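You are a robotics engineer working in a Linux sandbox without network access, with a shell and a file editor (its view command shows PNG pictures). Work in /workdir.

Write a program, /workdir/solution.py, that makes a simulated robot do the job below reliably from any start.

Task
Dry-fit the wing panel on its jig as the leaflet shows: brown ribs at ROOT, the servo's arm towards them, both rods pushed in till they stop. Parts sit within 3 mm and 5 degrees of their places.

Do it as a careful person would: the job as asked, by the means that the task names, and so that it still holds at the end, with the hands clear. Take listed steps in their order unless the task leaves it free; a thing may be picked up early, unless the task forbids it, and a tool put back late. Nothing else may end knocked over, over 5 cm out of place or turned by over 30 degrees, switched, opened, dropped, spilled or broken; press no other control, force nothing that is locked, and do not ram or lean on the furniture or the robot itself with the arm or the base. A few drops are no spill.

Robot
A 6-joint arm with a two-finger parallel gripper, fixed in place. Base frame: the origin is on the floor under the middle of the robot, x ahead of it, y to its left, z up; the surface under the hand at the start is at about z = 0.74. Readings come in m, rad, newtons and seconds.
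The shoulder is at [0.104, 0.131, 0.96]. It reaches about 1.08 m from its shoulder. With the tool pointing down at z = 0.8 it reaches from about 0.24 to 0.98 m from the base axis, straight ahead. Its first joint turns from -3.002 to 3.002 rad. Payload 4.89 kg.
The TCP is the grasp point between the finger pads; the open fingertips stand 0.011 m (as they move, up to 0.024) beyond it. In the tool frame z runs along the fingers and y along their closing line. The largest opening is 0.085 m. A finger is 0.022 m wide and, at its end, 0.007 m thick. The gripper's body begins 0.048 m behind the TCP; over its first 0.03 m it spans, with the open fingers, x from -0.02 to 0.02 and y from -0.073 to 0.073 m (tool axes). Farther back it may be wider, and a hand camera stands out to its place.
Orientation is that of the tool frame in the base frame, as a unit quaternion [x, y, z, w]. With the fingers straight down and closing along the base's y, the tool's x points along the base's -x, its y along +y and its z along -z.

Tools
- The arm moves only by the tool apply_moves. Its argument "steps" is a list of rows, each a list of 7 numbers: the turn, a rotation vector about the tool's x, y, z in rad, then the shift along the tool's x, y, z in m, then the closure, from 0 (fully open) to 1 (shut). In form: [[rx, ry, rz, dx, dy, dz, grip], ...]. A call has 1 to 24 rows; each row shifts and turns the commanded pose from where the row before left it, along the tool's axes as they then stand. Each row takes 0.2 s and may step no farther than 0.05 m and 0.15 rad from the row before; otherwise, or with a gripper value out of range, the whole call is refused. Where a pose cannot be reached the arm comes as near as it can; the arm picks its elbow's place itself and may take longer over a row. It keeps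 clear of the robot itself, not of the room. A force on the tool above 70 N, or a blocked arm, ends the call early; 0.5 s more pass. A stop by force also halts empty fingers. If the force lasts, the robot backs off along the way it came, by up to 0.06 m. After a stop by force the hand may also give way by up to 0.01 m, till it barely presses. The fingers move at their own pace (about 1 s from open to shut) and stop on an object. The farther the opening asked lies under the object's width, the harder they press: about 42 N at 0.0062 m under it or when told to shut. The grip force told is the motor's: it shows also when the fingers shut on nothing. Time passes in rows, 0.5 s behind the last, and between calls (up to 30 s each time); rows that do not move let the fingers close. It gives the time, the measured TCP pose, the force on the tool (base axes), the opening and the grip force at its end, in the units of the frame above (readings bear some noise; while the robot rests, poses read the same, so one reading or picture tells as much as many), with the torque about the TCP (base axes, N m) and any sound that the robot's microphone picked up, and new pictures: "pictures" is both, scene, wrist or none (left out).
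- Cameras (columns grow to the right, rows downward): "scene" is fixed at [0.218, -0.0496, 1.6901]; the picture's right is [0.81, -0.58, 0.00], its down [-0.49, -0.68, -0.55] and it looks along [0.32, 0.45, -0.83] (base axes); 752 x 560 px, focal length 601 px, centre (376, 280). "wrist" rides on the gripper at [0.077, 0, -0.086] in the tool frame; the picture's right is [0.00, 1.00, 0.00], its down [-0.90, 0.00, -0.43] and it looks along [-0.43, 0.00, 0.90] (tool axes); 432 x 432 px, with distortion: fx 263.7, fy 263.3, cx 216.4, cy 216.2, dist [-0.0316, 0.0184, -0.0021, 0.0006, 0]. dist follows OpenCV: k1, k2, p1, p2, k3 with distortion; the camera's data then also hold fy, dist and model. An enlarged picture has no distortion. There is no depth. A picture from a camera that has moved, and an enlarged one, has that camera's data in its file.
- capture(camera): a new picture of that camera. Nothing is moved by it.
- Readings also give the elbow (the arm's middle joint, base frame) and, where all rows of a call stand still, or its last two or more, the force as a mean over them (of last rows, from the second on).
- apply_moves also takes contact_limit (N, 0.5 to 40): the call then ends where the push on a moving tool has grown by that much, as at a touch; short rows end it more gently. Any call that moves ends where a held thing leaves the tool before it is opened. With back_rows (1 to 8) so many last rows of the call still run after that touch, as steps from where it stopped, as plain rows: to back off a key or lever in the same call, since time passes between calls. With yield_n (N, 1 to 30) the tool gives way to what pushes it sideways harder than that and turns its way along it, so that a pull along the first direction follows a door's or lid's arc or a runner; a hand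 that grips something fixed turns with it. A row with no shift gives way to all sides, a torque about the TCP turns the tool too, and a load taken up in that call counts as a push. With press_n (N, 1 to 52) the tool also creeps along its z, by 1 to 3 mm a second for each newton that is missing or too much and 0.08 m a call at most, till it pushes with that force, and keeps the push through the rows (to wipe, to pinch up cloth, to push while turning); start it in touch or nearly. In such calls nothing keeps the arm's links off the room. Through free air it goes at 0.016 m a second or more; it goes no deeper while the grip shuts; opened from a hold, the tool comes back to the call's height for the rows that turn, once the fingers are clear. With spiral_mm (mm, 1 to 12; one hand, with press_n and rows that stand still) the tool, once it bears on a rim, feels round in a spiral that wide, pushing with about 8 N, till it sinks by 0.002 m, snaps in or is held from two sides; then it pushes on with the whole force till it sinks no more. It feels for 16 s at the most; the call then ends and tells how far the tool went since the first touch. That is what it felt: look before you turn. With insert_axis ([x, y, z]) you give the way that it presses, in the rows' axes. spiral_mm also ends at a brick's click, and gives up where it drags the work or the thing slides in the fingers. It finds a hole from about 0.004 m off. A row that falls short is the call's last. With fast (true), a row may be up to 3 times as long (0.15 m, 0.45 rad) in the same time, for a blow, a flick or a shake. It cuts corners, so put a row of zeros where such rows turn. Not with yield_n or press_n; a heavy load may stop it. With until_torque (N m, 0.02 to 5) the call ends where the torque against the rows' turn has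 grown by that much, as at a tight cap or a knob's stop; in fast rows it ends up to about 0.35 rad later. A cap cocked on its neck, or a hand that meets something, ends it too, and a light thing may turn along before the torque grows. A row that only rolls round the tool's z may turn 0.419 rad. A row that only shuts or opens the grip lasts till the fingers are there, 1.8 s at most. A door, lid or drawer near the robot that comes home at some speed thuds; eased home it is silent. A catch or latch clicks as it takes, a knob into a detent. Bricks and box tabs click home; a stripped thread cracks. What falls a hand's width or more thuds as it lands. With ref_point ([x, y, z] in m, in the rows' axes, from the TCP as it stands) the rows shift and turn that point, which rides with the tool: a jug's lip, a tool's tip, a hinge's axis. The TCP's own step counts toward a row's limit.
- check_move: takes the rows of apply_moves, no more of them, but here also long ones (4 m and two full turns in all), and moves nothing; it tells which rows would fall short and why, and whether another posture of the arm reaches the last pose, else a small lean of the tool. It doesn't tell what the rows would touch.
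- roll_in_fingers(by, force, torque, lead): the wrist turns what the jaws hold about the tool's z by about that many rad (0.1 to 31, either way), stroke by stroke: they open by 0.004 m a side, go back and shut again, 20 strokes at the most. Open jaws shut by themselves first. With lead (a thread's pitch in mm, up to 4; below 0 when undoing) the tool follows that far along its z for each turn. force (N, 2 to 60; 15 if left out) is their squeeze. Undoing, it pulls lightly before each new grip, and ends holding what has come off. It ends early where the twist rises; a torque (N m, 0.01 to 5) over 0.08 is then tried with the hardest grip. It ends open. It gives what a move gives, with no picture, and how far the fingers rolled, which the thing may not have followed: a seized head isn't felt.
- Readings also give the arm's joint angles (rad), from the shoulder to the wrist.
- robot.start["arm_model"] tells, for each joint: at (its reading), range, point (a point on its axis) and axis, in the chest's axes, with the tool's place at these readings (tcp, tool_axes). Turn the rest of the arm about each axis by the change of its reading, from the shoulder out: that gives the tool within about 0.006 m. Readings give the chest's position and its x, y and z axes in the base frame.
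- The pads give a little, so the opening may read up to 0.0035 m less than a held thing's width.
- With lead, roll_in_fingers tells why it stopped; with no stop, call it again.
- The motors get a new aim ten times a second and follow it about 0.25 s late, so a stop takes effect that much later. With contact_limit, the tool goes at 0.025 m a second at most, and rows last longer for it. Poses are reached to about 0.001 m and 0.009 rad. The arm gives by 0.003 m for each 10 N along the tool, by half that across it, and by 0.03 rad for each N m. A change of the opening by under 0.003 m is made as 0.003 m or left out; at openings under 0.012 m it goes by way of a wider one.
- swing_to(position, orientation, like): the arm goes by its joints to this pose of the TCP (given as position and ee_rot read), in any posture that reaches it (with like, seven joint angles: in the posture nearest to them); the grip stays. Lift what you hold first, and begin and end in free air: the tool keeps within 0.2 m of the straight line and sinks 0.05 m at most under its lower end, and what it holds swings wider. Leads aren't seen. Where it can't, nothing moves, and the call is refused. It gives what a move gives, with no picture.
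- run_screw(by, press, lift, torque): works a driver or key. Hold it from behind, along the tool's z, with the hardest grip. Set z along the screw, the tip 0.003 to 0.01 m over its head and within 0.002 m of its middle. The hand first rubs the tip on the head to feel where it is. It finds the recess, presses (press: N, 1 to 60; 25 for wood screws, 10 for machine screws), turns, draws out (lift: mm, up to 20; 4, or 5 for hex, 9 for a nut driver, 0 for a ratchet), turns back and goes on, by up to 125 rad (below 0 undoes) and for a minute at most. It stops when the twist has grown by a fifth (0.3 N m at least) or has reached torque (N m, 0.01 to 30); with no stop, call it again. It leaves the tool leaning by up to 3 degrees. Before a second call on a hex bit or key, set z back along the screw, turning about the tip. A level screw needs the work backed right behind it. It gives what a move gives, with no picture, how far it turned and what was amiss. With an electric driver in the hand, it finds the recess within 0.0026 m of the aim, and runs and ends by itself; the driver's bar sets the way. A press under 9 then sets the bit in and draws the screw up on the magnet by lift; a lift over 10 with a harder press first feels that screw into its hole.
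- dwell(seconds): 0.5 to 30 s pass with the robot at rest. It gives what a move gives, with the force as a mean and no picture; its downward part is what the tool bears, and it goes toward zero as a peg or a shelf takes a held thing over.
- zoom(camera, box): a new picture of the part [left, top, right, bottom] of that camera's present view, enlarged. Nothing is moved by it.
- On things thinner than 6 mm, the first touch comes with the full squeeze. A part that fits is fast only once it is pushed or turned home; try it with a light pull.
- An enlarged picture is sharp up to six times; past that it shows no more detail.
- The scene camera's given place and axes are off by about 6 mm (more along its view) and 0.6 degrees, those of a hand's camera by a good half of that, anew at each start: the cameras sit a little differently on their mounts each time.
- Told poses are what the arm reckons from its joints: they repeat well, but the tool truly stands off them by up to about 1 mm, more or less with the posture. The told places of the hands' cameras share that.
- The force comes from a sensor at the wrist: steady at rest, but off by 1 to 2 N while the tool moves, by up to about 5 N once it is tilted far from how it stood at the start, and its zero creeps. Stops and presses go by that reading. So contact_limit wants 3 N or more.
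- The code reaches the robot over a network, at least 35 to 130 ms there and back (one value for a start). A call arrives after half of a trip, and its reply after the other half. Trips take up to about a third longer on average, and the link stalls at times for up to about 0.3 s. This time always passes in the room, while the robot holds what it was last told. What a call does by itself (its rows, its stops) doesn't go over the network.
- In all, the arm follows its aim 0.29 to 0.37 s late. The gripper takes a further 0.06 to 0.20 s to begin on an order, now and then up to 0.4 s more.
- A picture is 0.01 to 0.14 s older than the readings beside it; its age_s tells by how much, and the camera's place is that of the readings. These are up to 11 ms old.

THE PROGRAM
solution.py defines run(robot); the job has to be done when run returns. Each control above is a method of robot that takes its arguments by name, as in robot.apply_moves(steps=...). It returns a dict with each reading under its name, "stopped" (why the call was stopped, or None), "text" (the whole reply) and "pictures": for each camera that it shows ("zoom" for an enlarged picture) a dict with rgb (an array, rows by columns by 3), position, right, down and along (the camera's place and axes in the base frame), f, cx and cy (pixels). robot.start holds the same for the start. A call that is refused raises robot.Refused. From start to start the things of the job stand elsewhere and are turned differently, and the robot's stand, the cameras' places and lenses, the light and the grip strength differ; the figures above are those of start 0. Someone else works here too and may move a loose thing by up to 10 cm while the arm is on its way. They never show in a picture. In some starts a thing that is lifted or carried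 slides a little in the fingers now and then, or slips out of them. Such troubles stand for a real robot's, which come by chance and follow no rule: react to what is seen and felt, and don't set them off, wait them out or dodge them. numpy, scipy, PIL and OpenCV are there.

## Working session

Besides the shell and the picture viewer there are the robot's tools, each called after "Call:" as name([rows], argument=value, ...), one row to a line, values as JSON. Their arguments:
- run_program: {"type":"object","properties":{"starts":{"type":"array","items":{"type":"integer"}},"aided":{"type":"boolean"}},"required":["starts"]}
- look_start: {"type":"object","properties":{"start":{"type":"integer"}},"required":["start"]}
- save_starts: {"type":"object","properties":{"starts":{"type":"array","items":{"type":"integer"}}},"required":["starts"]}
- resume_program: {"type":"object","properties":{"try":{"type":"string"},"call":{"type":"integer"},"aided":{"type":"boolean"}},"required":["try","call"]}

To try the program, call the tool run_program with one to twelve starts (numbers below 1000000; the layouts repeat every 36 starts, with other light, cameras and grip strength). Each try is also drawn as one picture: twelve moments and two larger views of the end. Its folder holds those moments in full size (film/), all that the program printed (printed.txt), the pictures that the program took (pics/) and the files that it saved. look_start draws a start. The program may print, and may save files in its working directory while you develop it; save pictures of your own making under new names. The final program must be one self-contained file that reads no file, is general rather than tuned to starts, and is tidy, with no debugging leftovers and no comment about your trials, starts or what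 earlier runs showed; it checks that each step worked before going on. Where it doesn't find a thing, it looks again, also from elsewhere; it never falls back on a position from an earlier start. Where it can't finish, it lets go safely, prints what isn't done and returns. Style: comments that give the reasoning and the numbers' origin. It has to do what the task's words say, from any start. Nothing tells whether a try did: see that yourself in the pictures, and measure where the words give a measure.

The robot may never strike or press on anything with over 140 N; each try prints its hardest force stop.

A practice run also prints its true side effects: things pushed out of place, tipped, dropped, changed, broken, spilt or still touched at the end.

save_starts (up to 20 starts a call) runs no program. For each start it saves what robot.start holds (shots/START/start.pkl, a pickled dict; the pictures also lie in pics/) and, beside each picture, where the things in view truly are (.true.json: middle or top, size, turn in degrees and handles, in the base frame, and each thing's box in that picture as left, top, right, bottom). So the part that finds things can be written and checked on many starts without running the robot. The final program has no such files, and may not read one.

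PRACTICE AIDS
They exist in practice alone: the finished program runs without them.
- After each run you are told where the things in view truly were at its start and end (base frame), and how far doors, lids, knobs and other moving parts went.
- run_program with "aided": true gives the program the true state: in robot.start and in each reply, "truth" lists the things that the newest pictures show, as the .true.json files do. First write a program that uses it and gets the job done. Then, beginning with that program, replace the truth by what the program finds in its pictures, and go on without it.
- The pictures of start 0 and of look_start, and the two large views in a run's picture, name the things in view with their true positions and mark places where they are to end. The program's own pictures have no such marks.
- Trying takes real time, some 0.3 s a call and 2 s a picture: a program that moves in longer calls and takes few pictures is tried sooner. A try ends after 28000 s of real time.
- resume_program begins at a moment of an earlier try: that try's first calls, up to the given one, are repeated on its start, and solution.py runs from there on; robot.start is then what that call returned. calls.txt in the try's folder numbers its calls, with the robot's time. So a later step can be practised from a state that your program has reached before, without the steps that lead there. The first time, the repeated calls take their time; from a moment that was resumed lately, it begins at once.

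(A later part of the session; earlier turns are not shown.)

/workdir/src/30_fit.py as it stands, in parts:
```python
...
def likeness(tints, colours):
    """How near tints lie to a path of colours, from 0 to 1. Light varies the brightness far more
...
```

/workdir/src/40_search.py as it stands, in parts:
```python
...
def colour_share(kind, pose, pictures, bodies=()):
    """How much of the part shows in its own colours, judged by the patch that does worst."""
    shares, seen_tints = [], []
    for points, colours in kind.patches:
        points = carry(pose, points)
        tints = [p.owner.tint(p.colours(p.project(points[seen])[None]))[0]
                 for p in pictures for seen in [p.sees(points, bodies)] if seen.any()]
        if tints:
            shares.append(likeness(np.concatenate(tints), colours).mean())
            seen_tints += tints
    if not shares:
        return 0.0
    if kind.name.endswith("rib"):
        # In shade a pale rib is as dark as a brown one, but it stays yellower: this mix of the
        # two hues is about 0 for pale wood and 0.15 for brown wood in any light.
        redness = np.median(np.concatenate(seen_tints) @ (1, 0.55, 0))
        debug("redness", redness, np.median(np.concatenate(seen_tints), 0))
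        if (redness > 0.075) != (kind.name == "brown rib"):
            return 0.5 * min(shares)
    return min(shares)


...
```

```bash
cd /workdir; cat src/50_bench.py src/60_grip.py
```

```text
# ---------------------------------------------------------------------------------------------
# The bench: where the jig, the parts and everything else stand
# ---------------------------------------------------------------------------------------------

STATED_TABLE = 740
# The stretch of bench that belongs to this kit, in the jig's axes.
WORK_AREA = box((-270, 420), (-560, 490), (0, 0))


def lean(pose, pivot, degrees):
    """The pose, leant towards the robot about the pivot, which brings far things into reach."""
    bearing = shift(*pivot) @ turn("z", np.degrees(np.arctan2(pivot[1], pivot[0])))
    return bearing @ turn("y", -degrees) @ inverse(bearing) @ pose


class Clutter:
    """Maps of what isn't part of the kit: racks, the leaflet, other people's things."""

    def __init__(self, plan, hand, jig):
        self.low, self.pitch, self.table = plan.low, plan.pitch, jig[2, 3] - BOARD[2]
        tints = hand.tint(cv2.GaussianBlur(plan.rgb, (0, 0), 1))
        self.bare = np.linalg.norm((tints - hand.table_tint)[..., :2], axis=2) < 0.14
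        self.bare &= plan.rgb.any(2)
        dark = (likeness(tints, FIXTURE) > 0.5) & plan.rgb.any(2)
        self.racks = self.filtered(dark, cv2.MORPH_OPEN, 10) > 0
        self.things = self.filtered(~self.bare & ~dark & plan.rgb.any(2), cv2.MORPH_CLOSE, 8)
        self.erase(carry(jig, JIG.extremes), 12)
        # Leaflets are the only things beyond the jig that fill a square of 60 mm.
        filled = cv2.blur(self.things.astype(np.float32), [int(60 / self.pitch)] * 2) > 0.8
        filled = self.filtered(filled & (plan.points[..., 0] > jig[0, 3]), cv2.MORPH_DILATE, 60)
        self.leaflet = np.cumsum(filled & self.things, axis=1) > 0
        self.heights = None

    def filtered(self, image, operation, width):
        return cv2.morphologyEx(image.astype(np.uint8), operation, np.ones([int(width / self.pitch)] * 2))

    def erase(self, corners, margin):
        outline = cv2.convexHull(((corners[:, :2] - self.low) / self.pitch).astype(np.int32))
        cv2.fillConvexPoly(self.things, outline, 0)
        cv2.polylines(self.things, [outline], True, 0, int(2 * margin / self.pitch))

    def rate_heights(self, parts):
        """What is left besides the parts may be 70 mm high. A leaflet is 265 mm high and leans
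        back by over 0.4 mm for each mm of height. All get a margin of 12 mm."""
        for part in parts:
            self.erase(part.corners, 8)
        wedge = np.minimum(np.cumsum(self.leaflet, axis=1) * self.pitch / 0.4, 255)
        heights = np.maximum(wedge, 50 * self.filtered(self.things, cv2.MORPH_OPEN, 16))
        heights = self.filtered(heights, cv2.MORPH_DILATE, 24).astype(float)
        self.heights = heights + 20 * (heights > 0)

    def at(self, image, points):
        cells = np.round((points[..., :2] - self.low) / self.pitch).astype(int)
        cells = np.clip(cells, 0, np.array(image.shape[::-1]) - 1)
        return image[cells[..., 1], cells[..., 0]]

    def hits(self, points):
        """Whether any of the points may touch something tall. Nothing is known of what stands
        more than 80 mm to the left and right of the map."""
        beyond = np.abs(points[:, 1] - self.low[1] - (half := len(self.bare) * self.pitch / 2)) > half + 80
        heights = np.where(beyond, 275, self.at(self.heights, points))
        return ((heights > 0) & (points[:, 2] < self.table + heights)).any()

    def rack_depth(self, points):
        """How deep the points may go into a rack: with their pegs, racks are 18 mm high."""
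        return (self.table + 19 - points[self.at(self.racks, points), 2]).max(initial=0)


class Bench:
    def __init__(self, hand):
        self.hand, self.parts = hand, []
        self.jig = self.clutter = None

    @property
    def table(self):
        return self.jig[2, 3] - BOARD[2]

    def bodies(self, near, but=None, margin=60):
        """The solids and poses of the parts that come within the margin of the points' box."""
        low, high = near.min(0) - margin, near.max(0) + margin
        return [(part.kind.solid, part.pose) for part in self.parts if part is not but
                and (part.corners.max(0) > low).all() and (part.corners.min(0) < high).all()]

    def around(self, part):
        """What may hide or touch the part."""
        return [(JIG, self.jig), *self.bodies(part.corners, but=part)]

    # Getting about ---------------------------------------------------------------------------

    def go(self, target, level, load=np.empty((0, 3))):
        """Takes the hand to the target by a way at that level or higher on which neither the
        gripper nor its load (points in the tool's axes) meets anything tall."""
        hand = self.hand
        points = np.vstack([hand.gripper(hand.gap).points[::3], load])

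        def clear(way):
            poses = [blend(start, end, share) for start, end in zip(way, way[1:-1])
                     for share in np.linspace(0, 1, 12)]
            inside = all(np.hypot(*pose[:2, 3]) > 300 and reachable(pose, 10) for pose in way[1:-2])
            return inside and not any(self.clutter.hits(carry(pose, points)) for pose in poses)

        ways = [hand.way(target, level + rise, retreat)
                for rise in (0, 50, 120, 250) for retreat in (0, 50, 100, 170)]
        way = next(filter(clear, ways), None) if self.clutter else ways[0]
        if way is None:
            raise Mishap("there is no clear way for the arm")
        stop = hand.move(*way)
        if stop:
            raise Mishap(f"the arm was stopped on its way ({stop})")

    def hover(self, pose):
        """Takes the empty hand to a pose from which to look, as near to this one as it reaches."""
        for _ in range(5):
            if not reachable(pose, 30):
                pose = lean(pose, (pose @ CAMERA)[:3, 3], 5)
        while not reachable(pose, 30) and np.hypot(*pose[:2, 3]) > 500:
            pose = shift(*-10 * unit(pose[:2, 3])) @ pose
        self.go(pose, STATED_TABLE + 120)

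    # The jig ---------------------------------------------------------------------------------

    def find_jig(self):
        """Spots the jig in the scene camera, else in the wrist camera, and then makes sure of it
        from right above. The hand stays over the leaflet's height until the jig is known."""
        hand, level = self.hand, STATED_TABLE + BOARD[2]
        above = shift(450, 0, STATED_TABLE + 340) @ DOWN
        for bearing in (None, 0, 25, -25, 50, -50):
            if bearing is not None:
                self.go(turn("z", bearing) @ above, above[2, 3])
            for picture in (hand.scene(), hand.picture()):
                rough = spot_jig([picture], (200, -900), (1100, 900), level, 4)
                if rough is None:
                    continue
                self.go(shift(*rough[:2, 3] - (30, 0), above[2, 3]) @ DOWN, above[2, 3])
                view = hand.picture()
                rough = spot_jig([view], rough[:2, 3] - 260, rough[:2, 3] + 260, level, 2)
                if rough is None:
                    continue
                views = [view, *[hand.enlarged((x, 140), 216) for x in (130, 302)]]
                rough = fit(BARE_BOARD, [], rough, views, (5, 5, 5, 0.5, 0.5, 1.5))[0]
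                # The spars' lines lie off centre, which tells ROOT from TIP.
                self.jig, score = max((fit_jig(rough @ turn("z", way), views, (1, 0.2))
                                       for way in (0, 180)), key=lambda found: found[1])
                debug("jig", to_vector(self.jig), score)
                if score > 0.4:
                    return views
        raise Trouble("the jig is nowhere to be seen")

    def calibrate(self, views):
        """Finds how the camera truly sits on the hand, and the jig to a tenth of a millimetre,
        from views of the jig with the hand turned and tilted."""
        hand = self.hand
        # The turns grow by degrees, so that the error never shows as a jump from one printed
        # line to the next, which is only 3.7 mm away.
        for x, y, z, yaw, pitch in ((-10, 0, 170, 0, 0), (-10, 0, 130, 12, 10), (-10, 0, 110, 35, 22),
                                    (0, -20, 100, 90, 0), (0, -40, 100, 90, -25), (-20, 0, 100, -20, -20),
                                    (0, 30, 100, -90, -20), (0, 0, 110, -90, 20)):
            self.hover(self.jig @ shift(x, y, z) @ turn("z", yaw) @ turn("y", pitch) @ DOWN)
            views += [hand.picture(), hand.enlarged((216, 130), 216)]
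            self.jig, score = fit_jig(self.jig, views, (2, 0.4), mount_spread=(2, 0.4))
        debug("calibrate", to_vector(self.jig), score, to_vector(hand.mount_error) * [1, 1, 1, 1e3, 1e3, 1e3])
        if score < 0.4:
            raise Trouble("the jig's lines don't agree between the views")
        spots = carry(self.jig, [(x, y, 0) for x in range(-60, 61, 20) for y in range(-132, 133, 44)])
        # The first view shows the jig together with the table round it.
        ring = carry(self.jig, [(x, y, -BOARD[2]) for x in (-180, -150, -120, 125) for y in range(-160, 161, 20)])
        hand.white, table = [np.median(views[0].colours(views[0].project(points)[None])[0], 0)
                             for points in (spots, ring[views[0].sees(ring)])]
        hand.table_tint = hand.tint(table)

    # The parts -------------------------------------------------------------------------------

    def overfly(self, area, aside=0):
        """Pictures that cover the area (corners in the jig's axes), mostly twice over."""
        hand, pictures = self.hand, []
        first, last = np.clip([area[:, 1].min() + 50, area[:, 1].max() - 80], -510, 410)
        rows = np.linspace(first, last, max(2, 1 + int(np.ceil((last - first) / 150))))
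        if carry(inverse(self.jig), hand.aim[:3, 3])[1] > rows.mean():
            rows = rows[::-1]
        hand.open_to(FULL_GAP)
        for y in rows:
            # From this height the picture's two upper quarters cover 650 by 300 mm of bench.
            # Beside the leaflet there is less bench to cover.
            x = np.interp(y, (-150, 300), (85, 20)) + aside
            self.hover(self.jig @ shift(x, y - 50, 325) @ turn("z", -90) @ DOWN)
            pictures += [hand.enlarged((x, 108), 216) for x in (108, 324)]
        return pictures

    def plan(self, pictures, area, height):
        corners = carry(self.jig, area)
        return Plan(pictures, corners.min(0)[:2], corners.max(0)[:2], self.table + height, 1.25)

    def survey(self, wanted):
        """Maps the bench and finds the wanted parts, which stand on the table or in racks."""
        pictures = self.overfly(WORK_AREA)
        plan = self.plan(pictures, WORK_AREA, 16)
        clutter = Clutter(plan, self.hand, self.jig)
        self.parts = search(wanted, pictures, plan, clutter, [])
        clutter.rate_heights(self.parts)
        self.clutter = clutter
        debug_plan(plan, clutter)

    def find(self, kind, last_seen=None):
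        """Finds one more part of the kind: first near where it was, then anywhere, then from
        elsewhere. It may lie on the table, on the jig or on what is fitted there."""
        passes = [(WORK_AREA, 0), (WORK_AREA, -70)]
        if last_seen is not None:
            x, y, _ = carry(inverse(self.jig), last_seen)
            reach = 130 + kind.solid.size[0] / 2
            near = box((x - reach, x + reach), (y - reach, y + reach), (0, 0))
            passes.insert(0, (np.clip(near, WORK_AREA[0], WORK_AREA[-1]), 0))
        for area, aside in passes:
            pictures = self.overfly(area, aside)
            matches = [match for height in (8, 26, 46) for match in
                       search([kind], pictures, self.plan(pictures, area, height), self.clutter, self.parts)]
            for part in sorted(matches, key=lambda match: -match.score):
                debug("try", part.middle, part.edges, part.colour)
                if self.confirm(part) and not any(map(part.overlaps, self.parts)):
                    self.parts.append(part)
                    return part
        raise Trouble(f"no further {kind.name} is to be seen")

    def vantage(self, target, bearing, slant):
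        """A hand pose whose camera sees the target, slanting by so many degrees along the bearing:
        the nearest and most upright one that is in reach and clear of everything."""
        gripper = self.hand.gripper(FULL_GAP).points
        for distance, degrees in itertools.product((210, 260, 320, 380), range(0, 46, 5)):
            eye = shift(*target) @ turn("z", bearing) @ turn("y", -slant) @ shift(z=distance)
            pose = shift(*eye[:3, 3]) @ turn("z", bearing) @ DOWN @ shift(*-CAMERA[:3, 3])
            pose = lean(pose, target, degrees)
            points = carry(pose, gripper)
            if (reachable(pose, 25) and np.hypot(*pose[:2, 3]) > 300 and points[:, 2].min() > self.table + 75
                    and not self.clutter.hits(points - (0, 0, 15))):
                return distance + 3 * degrees, pose
        return np.inf, None

    def inspect(self, part):
        """Close pictures of the part, taken across its length at two slants."""
        hand, options = self.hand, []
        for side in (-90, 90):
            costs, poses = zip(*[self.vantage(part.middle, heading(part.bearing) + side, slant)
                                 for slant in (28, -6)])
            if np.isfinite(sum(costs)):
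                options.append((sum(costs) + 0.2 * abs(posture(poses[0])[1]), poses))
        pictures = []
        for pose in min(options, key=lambda option: option[0])[1] if options else ():
            self.go(pose, self.table + 110)
            if hand.gap < FULL_GAP - 2:
                hand.open_to(FULL_GAP)
            pictures += self.close_ups(part)
        return pictures

    def close_ups(self, part):
        """Enlarged pictures that between them show the whole part."""
        corners = carry(inverse(self.hand.pose @ CAMERA), part.corners)
        pixels = PICTURE_SIZE / 2 + FOCAL_LENGTH * corners[:, :2] / corners[:, 2:]
        low, high = np.clip([pixels.min(0) - 22, pixels.max(0) + 22], 0, PICTURE_SIZE)
        count = 1 + int(high[0] - low[0] > 260)
        size = max((high[0] - low[0]) / count, high[1] - low[1], PICTURE_SIZE / 5)
        return [self.hand.enlarged((x, (low[1] + high[1]) / 2), size)
                for x in np.linspace(low[0], high[0], 2 * count + 1)[1::2]]

    def confirm(self, part):
        """Looks closely at a part and settles its pose, its side and which way round it lies.
        Returns whether it is there."""
        kind = part.kind
        for _ in range(3):
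            pictures, before = self.inspect(part), part.middle
            if not pictures:
                return False
            # White on white, a fitted part shows too little to tell its sides apart anew.
            match = best_match(kind, [part.pose], pictures, (2, 1, 2, 2, 1, 0.5), self.around(part))
            if part.place is None or not match.sure:
                poses = kind.laid(part.ground, [np.eye(4), *kind.sides])
                match = best_match(kind, poses, pictures, (3, 1.5, 3, 4, 2, 1), self.around(part))
            # A strip looks much the same when it is shifted along itself.
            steps = (0, -22, 22, -44, 44) if kind.solid.size[0] > 200 else (0,)
            match = best_match(kind, [match.pose @ shift(step) for step in steps], pictures,
                               (3, 1, 1, 3, 1, 1), self.around(part))
            if not match.sure:
                return False
            part.pose, part.edges, part.colour = match.pose, match.edges, match.colour
            if np.linalg.norm(part.middle - before) < 8:
                break
        return True

    def free_spots(self, kind):
        """Ground frames on bare table in front of the jig, with room for a part and the fingers."""
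        half = kind.solid.size[0] / 2 + 15
        patch = np.array([(x, y, 0) for x in np.linspace(-half, half, 30) for y in range(-40, 41, 8)])
        for y, x in itertools.product((0, -80, 80, -160, 160, -240, 240), (-165, -195)):
            ground = self.jig @ shift(x, y, -BOARD[2]) @ turn("z", 90)
            points = carry(ground, patch)
            if (self.clutter.at(self.clutter.bare, points).mean() > 0.97
                    and all(np.hypot(*(carry(pose, solid.points)[:, None] - points)[..., :2].T).min() > 8
                            for solid, pose in self.bodies(points) if solid is not kind.solid)):
                yield ground


# ---------------------------------------------------------------------------------------------
# Choosing a grip
# ---------------------------------------------------------------------------------------------

@dataclass
class Grip:
    tool: np.ndarray                # the tool's pose in the part's axes while it holds it
    approach: np.ndarray            # the same before the fingers close, when it may lean sideways
    width: float
    cost: float
    balanced: bool                  # whether it is upright and over the part's centre of weight
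    opening: float = None
    goal: np.ndarray = None

    @property
    def release(self):
        """The opening that lets the part go. Under 12 mm the fingers would open wider first."""
        return max(self.width + 5, 13)


def grips_on(part):
    """Every way to hold the part from above as it lies, the more natural the cheaper."""
    kind, solid = part.kind, part.kind.solid
    bearing = inverse(part.squared) @ part.bearing
    points = carry(inverse(bearing), solid.points)
    centre = carry(inverse(bearing), solid.centroid())[0]
    landmarks = points[np.abs(solid.tangents[:, 0]) < 0.7, 0]
    for station in np.add(kind.stations, bearing[0, 0] * -solid.middle[0]):
        between = points[np.abs(points[:, 0] - station) < 11]
        bottom, top = between[:, 2].min(), between[:, 2].max()
        depths = kind.depths if part.upright else (min(top - bottom - 0.8, 20), (top - bottom) / 2)
        for (rank, depth), flip, pitch, side in itertools.product(
                enumerate(depths), (0, 180), (0, -12, 12, -25, 25, -35, 35, -42, 42), (0, -5, 5, -9, 9)):
            held = between[between[:, 2] > top - depth - 1, 1]
            tips = bearing @ shift(station, (held.min() + held.max()) / 2, top - depth)
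            tool = turn("y", pitch) @ turn("z", flip) @ DOWN @ shift(z=-fingertip(np.ptp(held)))
            # The camera sees some 100 mm along the part on its own side, and needs a notch or an
            # end there. It sees less where it leans down towards the part.
            ahead = (landmarks - station) * (1 if flip else -1)
            blind = not ((ahead > -20) & (ahead < 95)).any()
            low_camera = (pitch < 0) == (flip == 0)
            cost = abs(station - centre) / 25 + rank + abs(pitch) / (6 if low_camera else 10) + abs(side) / 2
            yield Grip(tips @ tool, tips @ turn("x", side) @ tool, np.ptp(held), cost + 5 * blind,
                       balanced=abs(station - centre) < 4.5 and not (pitch or side or rank))


def crowding(bench, part, pose, gap):
    """A cost for the gripper at this pose: infinite if it would touch the table, the jig, a part
    or something tall, and growing as it comes near them or goes into a rack."""
    gripper = bench.hand.gripper(gap)
    points, back = carry(pose, gripper.points), inverse(pose)
    if points[:, 2].min() < bench.table - 0.6 or bench.clutter.hits(points):
        return np.inf
    room = 3.0
    for solid, place in [(JIG, bench.jig), *bench.bodies(points[points[:, 2] < pose[2, 3] + 50], but=part)]:
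        room = min(solid.clearance(carry(inverse(place), points), room),
                   gripper.clearance(carry(back @ place, solid.points), room))
        if room < 0.4:
            return np.inf
    return 1.5 * (3 - room) + 0.4 * bench.clutter.rack_depth(points)


def choose_grip(bench, part, goals=(), balanced=False):
    """The cheapest grip that is clear and in reach both where the part lies and at one of the
    goals (poses of the part; none means anywhere). None if there is no such grip."""
    lying, best = part.squared, None
    for grip in sorted(grips_on(part), key=lambda grip: grip.cost):
        if best and grip.cost >= best.cost:
            break
        pose = lying @ grip.approach
        if (balanced and not grip.balanced) or not (reachable(pose) and reachable(shift(z=50) @ pose)):
            continue
        grip.cost += abs(posture(pose)[1]) / 200
        cost, grip.opening = min((crowding(bench, part, pose, gap) + (grip.width + 12 - gap) / 4, gap)
                                 for gap in (grip.width + 12, grip.release))
        if np.isfinite(cost) and goals:
            costs = [crowding(bench, part, goal @ grip.tool, grip.release) + abs(posture(goal @ grip.tool)[1]) / 200
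                     if reachable(shift(z=70) @ goal @ grip.tool) else np.inf for goal in goals]
            cost, grip.goal = cost + min(costs), goals[np.argmin(costs)]
        grip.cost += cost
        if grip.cost < (best.cost if best else np.inf):
            best = grip
    return best
```

```bash
cd /workdir; cat src/70_job.py
```

```text
# ---------------------------------------------------------------------------------------------
# The job
# ---------------------------------------------------------------------------------------------

ROD_START = 96      # a rod's nose stands 8 mm before the first rib when it is this far out
ROD_LEFT = 27       # the fingers stand 4 mm before the jig's end stops when it is this far out


class Job:
    def __init__(self, robot):
        self.hand = Hand(robot)
        self.bench = Bench(self.hand)
        self.kit = make_kit()
        self.part = self.grip = None    # what the hand holds, and how
        self.held = None                # that part's pose in the tool's axes, as last seen

    # Taking and carrying ---------------------------------------------------------------------

    def take(self, part, grip):
        hand, bench, kind = self.hand, self.bench, part.kind
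        debug("plan", to_vector(part.squared @ grip.approach @ inverse(DOWN)) * [1, 1, 1, 57, 57, 57], grip.cost, grip.opening, grip.width)
        hand.open_to(grip.opening)
        # A last look from just above, in case someone has moved it meanwhile.
        bench.go(shift(z=45) @ part.squared @ grip.approach, bench.table + 110)
        match = best_match(kind, [part.pose], [hand.picture()], (0.5, 0.7, 0.4, 1, 0.2, 0.3), bench.around(part))
        debug("hover", to_vector(inverse(part.pose) @ match.pose) * [1, 1, 1, 57, 57, 57])
        if match.edges < 0.12 or match.colour < 0.25:
            raise Mishap(f"the {kind.name} is no longer where it was")
        part.pose = match.pose
        pose = part.squared @ grip.approach
        over = part.corners[:, 2].max() + 10 + fingertip(grip.opening) - pose[2, 3]
        stop = (hand.move(shift(z=min(over, 45)) @ pose, stride=5, contact_limit=5)
                or hand.move(pose, stride=1.5, contact_limit=4))
        if stop and hand.pose[2, 3] > pose[2, 3] + 1.5:
            raise Mishap(f"the fingers met something on their way down to the {kind.name}")
        if hand.force[2] > 3:
            hand.move(shift(z=1) @ hand.aim)
        picture = hand.picture()
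        hand.open_to(0)
        debug("grip", stop and "stop", hand.gap, grip.width, hand.reading["grip_force"], hand.force, (picture.hand - pose)[:3, 3])
        # The pads centre the part and square it up; its length, height and slope stay as they were.
        off = to_vector(inverse(pose) @ picture.hand)
        self.part, self.grip = part, grip
        self.held = inverse(grip.tool @ from_vector(off * (1, 0, 1, 0, 1, 0)))
        self.check_hold()
        if hand.move(shift(z=20) @ hand.aim, stride=3, contact_limit=10):
            self.check_hold()
            self.let_go()
            raise Mishap(f"the {kind.name} is stuck")

    def check_hold(self):
        """The pads give by up to 3.5 mm, but shut fingers read under 1 mm."""
        hand, part = self.hand, self.part
        part.pose = hand.pose @ self.held
        if hand.gap < max(self.grip.width - 4, 1.5):
            part.edges = 0
            self.part = None
            raise Mishap(f"the {part.kind.name} is not between the fingers")

    def carry_to(self, pose):
        """Takes the held part to the pose, 24 mm over the tip plate, which is the highest part."""
        hand, solid = self.hand, self.part.kind.solid
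        target = pose @ inverse(self.held)
        load = carry(self.held, solid.points[::3])
        hanging = max(-(load @ tool[2, :3]).min() for tool in (hand.aim, target))
        try:
            self.bench.go(target, self.bench.jig[2, 3] + 60 + hanging, load)
        finally:
            self.check_hold()

    def sight(self):
        """Measures how the part sits in the fingers. Gives the picture."""
        hand, part, kind = self.hand, self.part, self.part.kind
        self.check_hold()
        picture = hand.picture()
        pose = picture.hand @ self.held
        match = best_match(kind, [pose], [picture], (0.6, 0.2, 0.3, 0.3, 0.3, 0.2))
        wide = best_match(kind, [pose], [picture], (5, 0.2, 3, 0.3, 3, 0.2))
        debug("held", *[x for m in (match, wide) for x in (to_vector(inverse(pose) @ m.pose) * [1, 1, 1, 57, 57, 57], m.edges)])
        if wide.edges > 1.15 * match.edges:
            debug("SLID")
            match = wide
        part.pose, self.held = match.pose, inverse(picture.hand) @ match.pose
        return picture

    def offsets(self, goal):
        """How the held part stands off the goal (a pose in the jig's axes): the move in the base
        frame that would take it there, and how far its corners are off along the jig's axes."""
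        picture, bench, solid = self.sight(), self.bench, self.part.kind.solid
        # The arm's reckoning is off by up to 1 mm, so the jig is fitted anew in the same picture.
        jig, score = fit_jig(bench.jig, [picture], (0.25, 0.04), bench.bodies(carry(bench.jig, JIG.extremes)))
        misses = carry(inverse(jig), self.part.corners) - carry(goal, solid.extremes)
        debug("   jig", to_vector(inverse(bench.jig) @ jig)[:3], score, "miss", misses.mean(0), np.ptp(misses, axis=0) / 2)
        return jig @ goal @ inverse(self.part.pose), misses

    def line_up(self, goal, leeway, retreat):
        """Brings the held part to within leeway of the goal. The arm ignores shifts under 1 mm
        and turns under half a degree, so it goes away (by retreat) and comes back. Each turn
        lands up to 0.3 degrees off, so the tool isn't turned again once its heading is good."""
        hand = self.hand
        for attempt in range(8):
            correction, misses = self.offsets(goal)
            allowed = np.multiply(leeway, 1 + attempt / 8)
            if (np.abs(misses) < allowed).all():
                return
            target = blend(hand.aim, correction @ hand.aim, 1 if attempt == 0 else 0.8)
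            away = retreat @ target @ turn("z", 1.5)
            if (np.ptp(misses, axis=0) < 1.3 * allowed).all():
                target = shift(*-0.8 * self.bench.jig[:3, :3] @ misses.mean(0)) @ hand.aim
                away = retreat @ target
            hand.move(away, target, stride=6)

    def let_go(self):
        hand = self.hand
        self.part.pose = hand.pose @ self.held
        hand.open_to(self.grip.release)
        self.part = None
        hand.move(shift(z=45) @ hand.aim, stride=8)

    # Laying a part ready ---------------------------------------------------------------------

    def parking(self, lie):
        """A pose on bare table that the hand can give the held part."""
        kind = self.part.kind
        for ground in self.bench.free_spots(kind):
            poses = [pose for way in (0, 180) for pose in kind.laid(ground @ turn("z", way), [lie])[:1]
                     if reachable(pose @ inverse(self.held))]
            if poses:
                return min(poses, key=lambda pose: abs(posture(pose @ inverse(self.held))[1]))
        raise Trouble(f"there is no bare table on which to lay the {kind.name}")

    def park(self, lie):
        """Lowers the held part onto bare table until it, or the fingertips, touch."""
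        self.carry_to(shift(z=12) @ self.parking(lie))
        self.hand.move(shift(z=-18) @ self.hand.aim, stride=1, contact_limit=4)
        self.check_hold()

    def stand_up(self):
        """Rights a thin part that is held flat, by its edges. The hand tips up until the part
        stands on its foot on the lower pad and leans by 24 degrees: more than it takes to topple
        a spar (16), and less than it takes to slide. The fingers open a little, it falls towards
        the palm, and they shut on its faces."""
        hand, bench, solid = self.hand, self.bench, self.part.kind.solid
        # The wrist hangs 250 mm under the TCP when the hand is tipped up.
        spot = np.r_[560 * unit(bench.jig[:2, 3]), bench.table + 310]
        outward = shift(*spot) @ turn("z", np.degrees(np.arctan2(spot[1], spot[0])))
        rolled = DOWN @ turn("z", 90 if self.held[1, 2] > 0 else -90)
        self.carry_to(outward @ rolled @ self.held)
        stop = hand.move(outward @ turn("y", -114) @ rolled)
        self.check_hold()
        if not stop:
            hand.open_to(self.grip.width + 4)
            hand.open_to(0)
            hand.picture()
        debug("topple", stop, hand.gap)
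        toppled = hand.gap < solid.size[1] + 2
        if toppled:
            station = carry(inverse(self.held), (0, 0, 0))[0]
            foot = shift(z=fingertip(solid.size[1]) - 3.2)
            self.held = foot @ turn("z", 180 * (self.held[0, 0] > 0)) @ inverse(DOWN) @ shift(-station)
            self.grip.width = solid.size[1]
        hand.move(outward @ rolled)
        self.check_hold()
        self.park(self.part.lie)
        if toppled:
            # Its foot is 3 mm inside the fingertips: it drops that far, and is squared up again.
            hand.open_to(self.grip.release)
            hand.open_to(0)
        self.let_go()

    def lay_ready(self, part):
        """Takes one step towards having the part upright, with room for the fingers."""
        thin = part.kind.solid.size[1] < 5 and abs(part.pose[2, 1]) > 0.98
        grip = choose_grip(self.bench, part, balanced=True) if thin else None
        if grip:
            self.take(part, grip)
            self.stand_up()
            return
        grip, lie = choose_grip(self.bench, part), part.lie
        if grip is None:
            raise Mishap(f"there is no room for the fingers round the {part.kind.name}")
        self.take(part, grip)
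        self.park(lie)
        self.let_go()

    # Fitting ---------------------------------------------------------------------------------

    def set_down(self, place):
        """Lowers the held part into its place. Where it lands on a rim, it is lifted and tried
        again a little to one side."""
        hand, bench, kind = self.hand, self.bench, self.part.kind
        over = shift(z=kind.entry + 2.5) @ place
        self.carry_to(bench.jig @ over)
        for x, y in ((0, 0), (0, 0), (0, 0.5), (0, -0.5), (0.5, 0), (-0.5, 0), (0, 0)):
            self.line_up(shift(x, y) @ over, (0.35, 0.35, 1.5), shift(2, 2, 5))
            start = hand.aim
            stop = hand.move(shift(z=-kind.entry - 5) @ start, stride=1, contact_limit=4)
            debug("down", stop and stop[:40], hand.force, hand.reading["wrist_torque"])
            if self.offsets(place)[1][:, 2].max() < 2.5:
                self.part.place = place
                self.let_go()
                return
            hand.move(shift(z=(start - hand.aim)[2, 3]) @ hand.aim, stride=5)
        raise Mishap(f"the {kind.name} will not go into its place")

    def thread(self, place):
        """Threads the held rod through the brown ribs as far as the fingers can follow."""
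        hand, bench, part = self.hand, self.bench, self.part
        forward, before = bench.jig[:3, 1], shift(y=-ROD_START) @ place
        self.carry_to(bench.jig @ before)
        for x, z in ((0, 0), (0, 0), (0, 1.2), (0, -1.2), (1, 0), (-1, 0), (0, 2.5), (0, -2.5)):
            self.line_up(shift(x, 0, z) @ before, (0.45, 1.5, 0.6), shift(*-5 * forward + (2, 0, 2)))
            start = hand.aim
            stop = hand.move(shift(*(ROD_START - ROD_LEFT) * forward) @ start, stride=1.5, contact_limit=6)
            gone = (hand.pose - start)[:3, 3] @ forward
            debug("thread", stop and stop[:40], hand.force, gone)
            self.sight()
            if carry(inverse(bench.jig), part.middle)[1] > place[1, 3] - ROD_LEFT - 8:
                self.let_go()
                return
            hand.move(shift(*-gone * forward) @ hand.aim, stride=4)
        raise Mishap(f"the {part.kind.name} will not go through the holes")

    def push_home(self, rod, place):
        """Pushes the rod's tail with the side of the shut fingers until it stops."""
        hand, bench = self.hand, self.bench
        forward = bench.jig[:3, 1]
        x, home, z = carry(place, rod.kind.solid.middle)
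        left = home - carry(inverse(bench.jig), rod.middle)[1]
        # The fingers are 22 mm wide, and start 8 mm behind the tail.
        tips = bench.jig @ shift(x, home - left - ROD_LENGTH / 2 - 19, z - 5)
        behind = min([tips @ turn("z", way) @ DOWN @ shift(z=-fingertip(0)) for way in (-90, 90)],
                     key=lambda pose: abs(posture(pose)[1] - posture(hand.aim)[1]))
        hand.open_to(0)
        bench.go(shift(z=20) @ behind, behind[2, 3] + 60)
        if hand.move(behind, stride=2, contact_limit=4):
            raise Mishap(f"the fingers met something behind the {rod.kind.name}")
        stop = hand.move(shift(*(left + 13) * forward) @ behind, stride=1, contact_limit=5)
        debug("push", stop and stop[:40], hand.force, carry(inverse(bench.jig), hand.pose[:3, 3]))
        rod.pose, rod.place = bench.jig @ place, place
        back = shift(*-8 * forward) @ hand.aim
        hand.move(back, shift(z=45) @ back, stride=10)

    def misfit(self, part, place):
        """How far the part's ends are off their places along the jig's axes, at most."""
        kind = part.kind
        pose = inverse(self.bench.jig) @ part.pose
        ends = kind.solid.middle + np.outer((-0.5, 0.5), (kind.solid.size[0], 0, 0))
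        if not kind.rod and pose[2, 2] < np.cos(np.radians(8)):
            return np.full(3, np.inf)
        return min((np.abs(carry(pose, way) - carry(place, ends)).max(0)
                    for way in [ends, ends[::-1]][:1 + kind.symmetric]), key=max)

    def advance(self, part, place):
        """Takes the next step that brings the part to its place."""
        bench, kind = self.bench, part.kind
        if kind.rod and (self.misfit(part, place) < (3, 60, 4)).all():
            self.push_home(part, place)
            return
        places = [place, place @ turn("z", 180)] if kind.symmetric else [place]
        goals = [bench.jig @ shift(y=-ROD_LEFT * kind.rod) @ way for way in places]
        grip = choose_grip(bench, part, goals) if part.upright else None
        if grip is None:
            self.lay_ready(part)
            return
        place = places[[goal is grip.goal for goal in goals].index(True)]
        self.take(part, grip)
        if kind.rod:
            self.thread(place)
            self.push_home(part, place)
        else:
            self.set_down(place)

    def fetch(self, kind, part):
        """The part (or else the handiest loose one of its kind), as a close look now shows it."""
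        bench = self.bench
        loose = [other for other in bench.parts if other.kind is kind and other.place is None]
        if part is None and loose:
            part = min(loose, key=lambda other: (not other.upright, np.linalg.norm(other.middle - bench.jig[:3, 3])))
        if part is None:
            return bench.find(kind)
        if part.edges and bench.confirm(part):
            return part
        if part in bench.parts:
            bench.parts.remove(part)
        return bench.find(kind, part.middle)

    def free_hand(self):
        """After a mishap: lays down what is held, and rises clear."""
        hand = self.hand
        try:
            if self.part:
                self.check_hold()
                self.park(self.part.lie)
        except Trouble:
            pass
        if self.part:
            self.let_go()
        hand.move(shift(z=max(self.bench.table + 110 - hand.aim[2, 3], 0)) @ hand.aim, stride=15)

    def fit(self, kind, place, part=None):
        """Works on a part until a close look shows it in its place."""
        for _ in range(12):
            try:
                part = self.fetch(kind, part)
                debug("seen", part.middle, to_vector(part.pose)[3:] * 57.3, "misfit", self.misfit(part, place))
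                # The task allows 3 mm; the rest is kept for the error of the look.
                if self.misfit(part, place).max() < 2.2:
                    part.place = place
                    return
                part.place = None
                self.advance(part, place)
            except Mishap as mishap:
                print(f"Trying again: {mishap}.")
                debug("MISHAP", mishap)
                self.free_hand()
        raise Trouble(f"the {kind.name} could not be fitted")
```

```bash
cd /workdir; cat dev/dbg.py dev/t_run.py dev/off.py dev/mont.py dev/build.sh; cat dev/resume.txt
```

```text
import pickle,time,os
np.set_printoptions(precision=2,suppress=True,linewidth=200)
def debug(*a):
    with open('log.txt','a') as f: print(*[('%.2f'%x if isinstance(x,float) else x) for x in a],file=f)
class Counting:
    def __init__(s,r): s.r=r; s.n=0; s.start=r.start; s.Refused=r.Refused
    def __getattr__(s,k):
        f=getattr(s.r,k)
        def g(**a):
            s.n+=1; r=f(**a)
            if 'position' in r and k not in('capture','zoom'):
                with open('moves.txt','a') as o: print(s.n,k,len(a.get('steps',[])),{x:y for x,y in a.items() if x!='steps'},'t=%.1f'%r['time_s'],np.array(r['position'])*1000,'gap %.1f'%(1000*r['finger_gap']),'F',np.array(r['force']),'T',np.array(r['wrist_torque']),r['stopped'] or '',*[l for l in r['text'].split('\n') if 'sound' in l.lower()],file=o)
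            return r
        return g
def dump(bench,name):
    h=bench.hand; r=h.robot; h.robot=None; rd=h.reading; h.reading={k:v for k,v in rd.items() if k!='pictures'}
    pickle.dump(dict(jig=bench.jig,mount=h.mount_error,white=h.white,tt=h.table_tint,aim=h.aim,closure=h.closure,
        clutter=dict(bench.clutter.__dict__,heights=bench.clutter.heights.astype(np.int16)),
        parts=[(p.kind.name,p.pose,p.edges,p.colour,p.place) for p in bench.parts]),open(name,'wb'))
    h.robot=r; h.reading=rd
def debug_plan(plan,c):
    cv2.imwrite('plan.png',np.hstack([np.clip(plan.rgb[...,::-1],0,255),np.dstack([np.clip(c.heights+40*c.racks,0,255),np.clip(c.heights,0,255),np.clip(c.heights+60*~c.bare,0,255)])]).astype(np.uint8))
def restore(job,name):
    d=pickle.load(open(name,'rb')); b=job.bench; h=job.hand; K={k.name:k for k in job.kit}
    b.jig=d['jig']; h.mount_error=d['mount']; h.white=d['white']; h.table_tint=d['tt']; h.aim=d['aim']; h.closure=d['closure']
    b.clutter=Clutter.__new__(Clutter); b.clutter.__dict__=d['clutter']
    b.parts=[Part(K[a[0]],*a[1:]) for a in d['parts']]
def run(robot):
    robot=Counting(robot); t0=time.time(); job=Job(robot); b=job.bench
    if robot.start['time_s']>0:
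        name=open('/workdir/dev/resume.txt').read().strip(); restore(job,name); robot.n=int(name.split('/s')[-1][:-4])
    else:
        b.calibrate(b.find_jig()); b.survey([k for k in job.kit for _ in k.places])
        for p in b.parts: debug('FOUND',p.kind.name,p.middle,heading(p.pose),p.upright,p.edges,p.colour)
    for kind in job.kit:
        for place in kind.places[sum(p.kind is kind and p.place is not None for p in b.parts):]:
            debug('=====',kind.name,robot.n,time.time()-t0); dump(b,'s%d.pkl'%robot.n)
            try: job.fit(kind,place)
            except Trouble as t:
                debug('TROUBLE',t); print(t); job.hand.picture(); job.hand.scene(); return
    job.hand.open_to(85); b.go(b.jig@shift(-60,0,300)@DOWN,0); job.hand.picture()
import sys,json,glob,pickle,time; sys.path.insert(0,'/workdir')
import solution
from solution import *
from PIL import Image,ImageDraw
class FakeRobot:
    start={'ee_rot':[0,1,0,0],'position':[.6,0,1],'finger_gap':.0852}
def load(f,hand,gap=None):
    d=json.load(open(f[:-4]+'.json')); d['rgb']=np.array(Image.open(f).convert('RGB'))
    p=Picture(d,hand); p.file=f
    if gap is not None: p.gap=gap
    return p
NAMES={'root rib':'brown rib','wing joiner rod':'black rod','locating rod':'steel rod'}
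KIT={k.name:k for k in make_kit()}
def truth(s):
    out=[]
    for t in json.load(open(glob.glob(f'/workdir/shots/{s%36}/pics/*scene*.true.json')[0]))['things']:
        k=KIT[NAMES.get(t['name'],t['name'])]; yaw=t['yaw']
        if 'rib' in k.name or 'plate' in k.name: yaw+=90
        if 'trailing' in k.name: yaw+=180
        out.append((k,shift(*np.array(t['centre'])*1000)@turn('z',yaw)@turn('x',-90 if t['tilt']>60 else 0)@shift(*-k.solid.middle),t))
    return out
def draw(p,items,scale=2,crop=None):
    im=Image.fromarray(np.clip(p.rgb,0,255).astype(np.uint8)).resize((p.rgb.shape[1]*scale,p.rgb.shape[0]*scale),Image.BICUBIC); d=ImageDraw.Draw(im)
    for solid,pose,col in items:
        w=carry(pose,solid.points); eye=carry(inverse(pose),p.camera[:3,3])
        w=w[~solid.blocks(solid.points,eye)]
        for u,v in (p.project(w)+.5)*scale-.5: d.point((round(u),round(v)),fill=col)
    return im
def montage(ims,cols,out='/tmp/m1.png'):
    w=max(i.width for i in ims);h=max(i.height for i in ims)
    M=Image.new('RGB',(w*cols,h*((len(ims)+cols-1)//cols)))
    for k,im in enumerate(ims): M.paste(im,(k%cols*w,k//cols*h))
    M.save(out)
np.set_printoptions(precision=2,suppress=True,linewidth=170)
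solution.debug=lambda *a: None
import os
def state(run,n=None):
    fs=sorted(glob.glob(f'/workdir/runs/{run}*/s*.pkl'),key=lambda f:int(f.split('/s')[-1][:-4]))
    f=fs[0] if n is None else [x for x in fs if int(x.split('/s')[-1][:-4])<=n][-1]
    job=Job(FakeRobot()); solution.restore(job,f); job.dir=os.path.dirname(f)
    # picture files by call number
    calls=[l.split() for l in open(job.dir+'/calls.txt')]; calls=[int(c[0]) for c in calls if len(c)>3 and c[3] in('zoom','capture')]
    pics=[p for p in sorted(glob.glob(job.dir+'/pics/*.png'),key=lambda p:int(os.path.basename(p).split('_')[0])) if not os.path.basename(p).startswith('000')]
    job.files=dict(zip(calls[len(calls)-len(pics):],pics)); job.K={k.name:k for k in job.kit}
    gaps={int(l.split()[0]):float(l.split('gap ')[1].split()[0]) for l in open(job.dir+'/moves.txt')}
    job.pic=lambda c: load(job.files[c],job.hand,gaps[max(k for k in gaps if k<c)])
    job.pics=lambda a,b: [job.pic(c) for c in sorted(job.files) if a<=c<=b]
    return job
import sys,glob
from PIL import Image
# usage: mont.py out cols size files...
out,cols,size=sys.argv[1],int(sys.argv[2]),int(sys.argv[3]);fs=sys.argv[4:]
ims=[Image.open(f).convert('RGB') for f in fs]
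ims=[im.resize((size,int(size*im.height/im.width)),Image.LANCZOS) if size else im for im in ims]
w=max(i.width for i in ims);h=max(i.height for i in ims)
M=Image.new('RGB',(w*cols,h*((len(ims)+cols-1)//cols)))
for k,im in enumerate(ims): M.paste(im,(k%cols*w,k//cols*h))
M.save(out)
#!/bin/bash
# build.sh [extra files...]: concatenates src/*.py (+ extras) into solution.py
cd /workdir; cat src/[0-9]*.py "$@" > solution.py; python3 -m py_compile solution.py
/workdir/runs/018_start42/s183.pkl
```

```bash
cd /workdir; python3 - <<'E'
import re
def sub(f,a,b):
    s=open(f).read(); assert s.count(a)==1,(f,a,s.count(a)); open(f,'w').write(s.replace(a,b))
sub('src/40_search.py','''            shares.append(likeness(np.concatenate(tints), colours).mean())
''','''            # The lamp's glare can bleach a patch in one view, so the best view counts for half.
            views = [likeness(view, colours).mean() for view in tints if 3 * len(view) > max(map(len, tints))]
            shares.append((likeness(np.concatenate(tints), colours).mean() + max(views)) / 2)
''')
sub('src/60_grip.py','''        for (rank, depth), flip, pitch, side in itertools.product(
                enumerate(depths), (0, 180), (0, -12, 12, -25, 25, -35, 35, -42, 42), (0, -5, 5, -9, 9)):
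''','''        # A thin part swings square to fingers that lean sideways; a wide one would stay askew.
        sides = (0, -5, 5, -9, 9) if np.ptp(between[:, 1]) < 8.5 else (0,)
        for (rank, depth), flip, pitch, side in itertools.product(
                enumerate(depths), (0, 180), (0, -12, 12, -25, 25, -35, 35, -42, 42), sides):
''')
sub('src/50_bench.py','self.pitch / 0.4, 255)','self.pitch / 0.55, 255)')
sub('src/50_bench.py','back by over 0.4 mm','back by over 0.55 mm')
E
ls runs/019_start42/*.pkl; echo /workdir/runs/019_start42/s230.pkl > dev/resume.txt; dev/build.sh dev/dbg.py dev/t_run.py; grep FOUND runs/018_start42/log.txt; tail -5 runs/019_start42/calls.txt
```

```text
runs/019_start42/s183.pkl
runs/019_start42/s230.pkl
FOUND top spar [643.83  22.85 755.  ] 0.11 True 0.77 0.94365287
FOUND trailing edge strip [643.74  54.03 758.14] -179.92 True 0.69 0.98277825
FOUND top spar [799.27 -34.26 742.71] 2.15 True 0.67 0.9137232
FOUND pale rib [568.18 699.59 762.74] -0.09 True 0.64 0.9293712
FOUND tip plate [567.77 670.25 767.06] -179.75 True 0.75 0.7599077
FOUND leading edge strip [643.73  84.93 760.08] 0.09 True 0.55 0.95436275
FOUND servo tray [738.71 449.17 758.75] 0.15 True 0.53 0.95664793
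FOUND slotted spar [640.06 127.46 758.84] 179.19 True 0.56 0.8847497
FOUND brown rib [568.41 641.5  761.38] 0.12 True 0.55 0.89174944
FOUND brown rib [568.01 757.58 761.65] 0.12 True 0.54 0.8633432
FOUND pale rib [568.11 728.58 762.28] 0.14 True 0.56 0.82260793
FOUND slotted spar [643.7  170.88 746.76] 0.79 True 0.57 0.78890955
FOUND pale rib [568.31 786.5  761.98] 0.11 True 0.54 0.800536
FOUND steel rod [753.13 273.82 762.67] 90.69 True 0.45 0.9277912
FOUND pale rib [568.53 612.45 762.16] 0.13 True 0.52 0.8050372
FOUND pale rib [568.2  815.72 761.2 ] 0.12 True 0.53 0.77556306
FOUND black rod [717.3  274.03 764.11] 89.65 True 0.42 0.97555566
FOUND servo [708.47 570.96 752.84] -168.60 True 0.40 0.9236716
342 445.8 s apply_moves
343 445.9 s zoom
344 446.0 s zoom
345 451.6 s capture
346 451.7 s capture
```

Call:
resume_program(try="019_start42", call=230)

```text
start 42: the program ran to its end; ended at 2058 s after 1276 calls; force stops 0; side effects: none; picture: runs/020_start42/film.png
truly, at the start (base frame, m): tip plate middle [0.569, 0.672, 0.766], turned -90.0 degrees; pale rib middle [0.569, 0.817, 0.762], turned -90.0 degrees; pale rib middle [0.569, 0.788, 0.762], turned -90.0 degrees; pale rib middle [0.569, 0.73, 0.762], turned -90.0 degrees; pale rib middle [0.569, 0.701, 0.762], turned -90.0 degrees; pale rib middle [0.569, 0.614, 0.762], turned -90.0 degrees; root rib middle [0.569, 0.759, 0.762], turned -90.0 degrees; root rib middle [0.569, 0.643, 0.762], turned -90.0 degrees; slotted spar middle [0.644, 0.172, 0.747], turned 1.0 degrees; slotted spar middle [0.64, 0.129, 0.759], turned -1.0 degrees; leading edge strip middle [0.644, 0.086, 0.76], turned 0.0 degrees; trailing edge strip middle [0.644, 0.055, 0.758], turned 0.0 degrees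; top spar middle [0.644, 0.024, 0.755], turned 0.0 degrees; top spar middle [0.799, -0.033, 0.743], turned 2.0 degrees; wing joiner rod middle [0.717, 0.275, 0.764], turned -90.0 degrees; locating rod middle [0.751, 0.275, 0.763], turned -90.0 degrees
truly, at the end (base frame, m): tip plate middle [0.575, 0.534, 0.776], turned -90.0 degrees; pale rib middle [0.575, 0.49, 0.772], turned -90.0 degrees; pale rib middle [0.575, 0.446, 0.772], turned -90.0 degrees; pale rib middle [0.575, 0.402, 0.772], turned -90.0 degrees; pale rib middle [0.575, 0.358, 0.772], turned -90.0 degrees; pale rib middle [0.575, 0.315, 0.772], turned -90.0 degrees; root rib middle [0.575, 0.271, 0.772], turned -90.0 degrees; root rib middle [0.575, 0.226, 0.772], turned -90.0 degrees; slotted spar middle [0.543, 0.381, 0.765], turned 90.0 degrees; slotted spar middle [0.603, 0.381, 0.765], turned 90.0 degrees; leading edge strip middle [0.498, 0.381, 0.766], turned -90.0 degrees; trailing edge strip middle [0.652, 0.38, 0.764], turned -90.0 degrees; top spar middle [0.543, 0.376, 0.782], turned 90.0 degrees; top spar middle [0.603, 0.375, 0.777], turned -90.0 degrees; wing joiner rod middle [0.556, 0.248, 0.77], turned -90.0 degrees; locating rod middle [0.751, 0.275, 0.763], turned -90.0 degrees
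Trying again: the servo is no longer where it was.
Trying again: the pale rib will not go into its place.
Trying again: the pale rib will not go into its place.
Trying again: the pale rib is not between the fingers.
Trying again: the pale rib will not go into its place.
Trying again: the pale rib is not between the fingers.
Trying again: the pale rib will not go into its place.
Trying again: the pale rib will not go into its place.
Trying again: the pale rib will not go into its place.
Trying again: the pale rib will not go into its place.
Trying again: the pale rib is not between the fingers.
Trying again: the pale rib is not between the fingers.
Trying again: there is no room for the fingers round the steel rod.
Trying again: there is no room for the fingers round the steel rod.
Trying again: there is no room for the fingers round the steel rod.
Trying again: there is no room for the fingers round the steel rod.
Trying again: there is no room for the fingers round the steel rod.
Trying again: there is no room for the fingers round the steel rod.
Trying again: there is no room for the fingers round the steel rod.
Trying again: there is no room for the fingers round the steel rod.
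Trying again: there is no room for the fingers round the steel rod.
Trying again: there is no room for the fingers round the steel rod.
Trying again: there is no room for the fingers round the steel rod.
Trying again: there is no room for the fingers round the steel rod.
the steel rod could not be fitted
```

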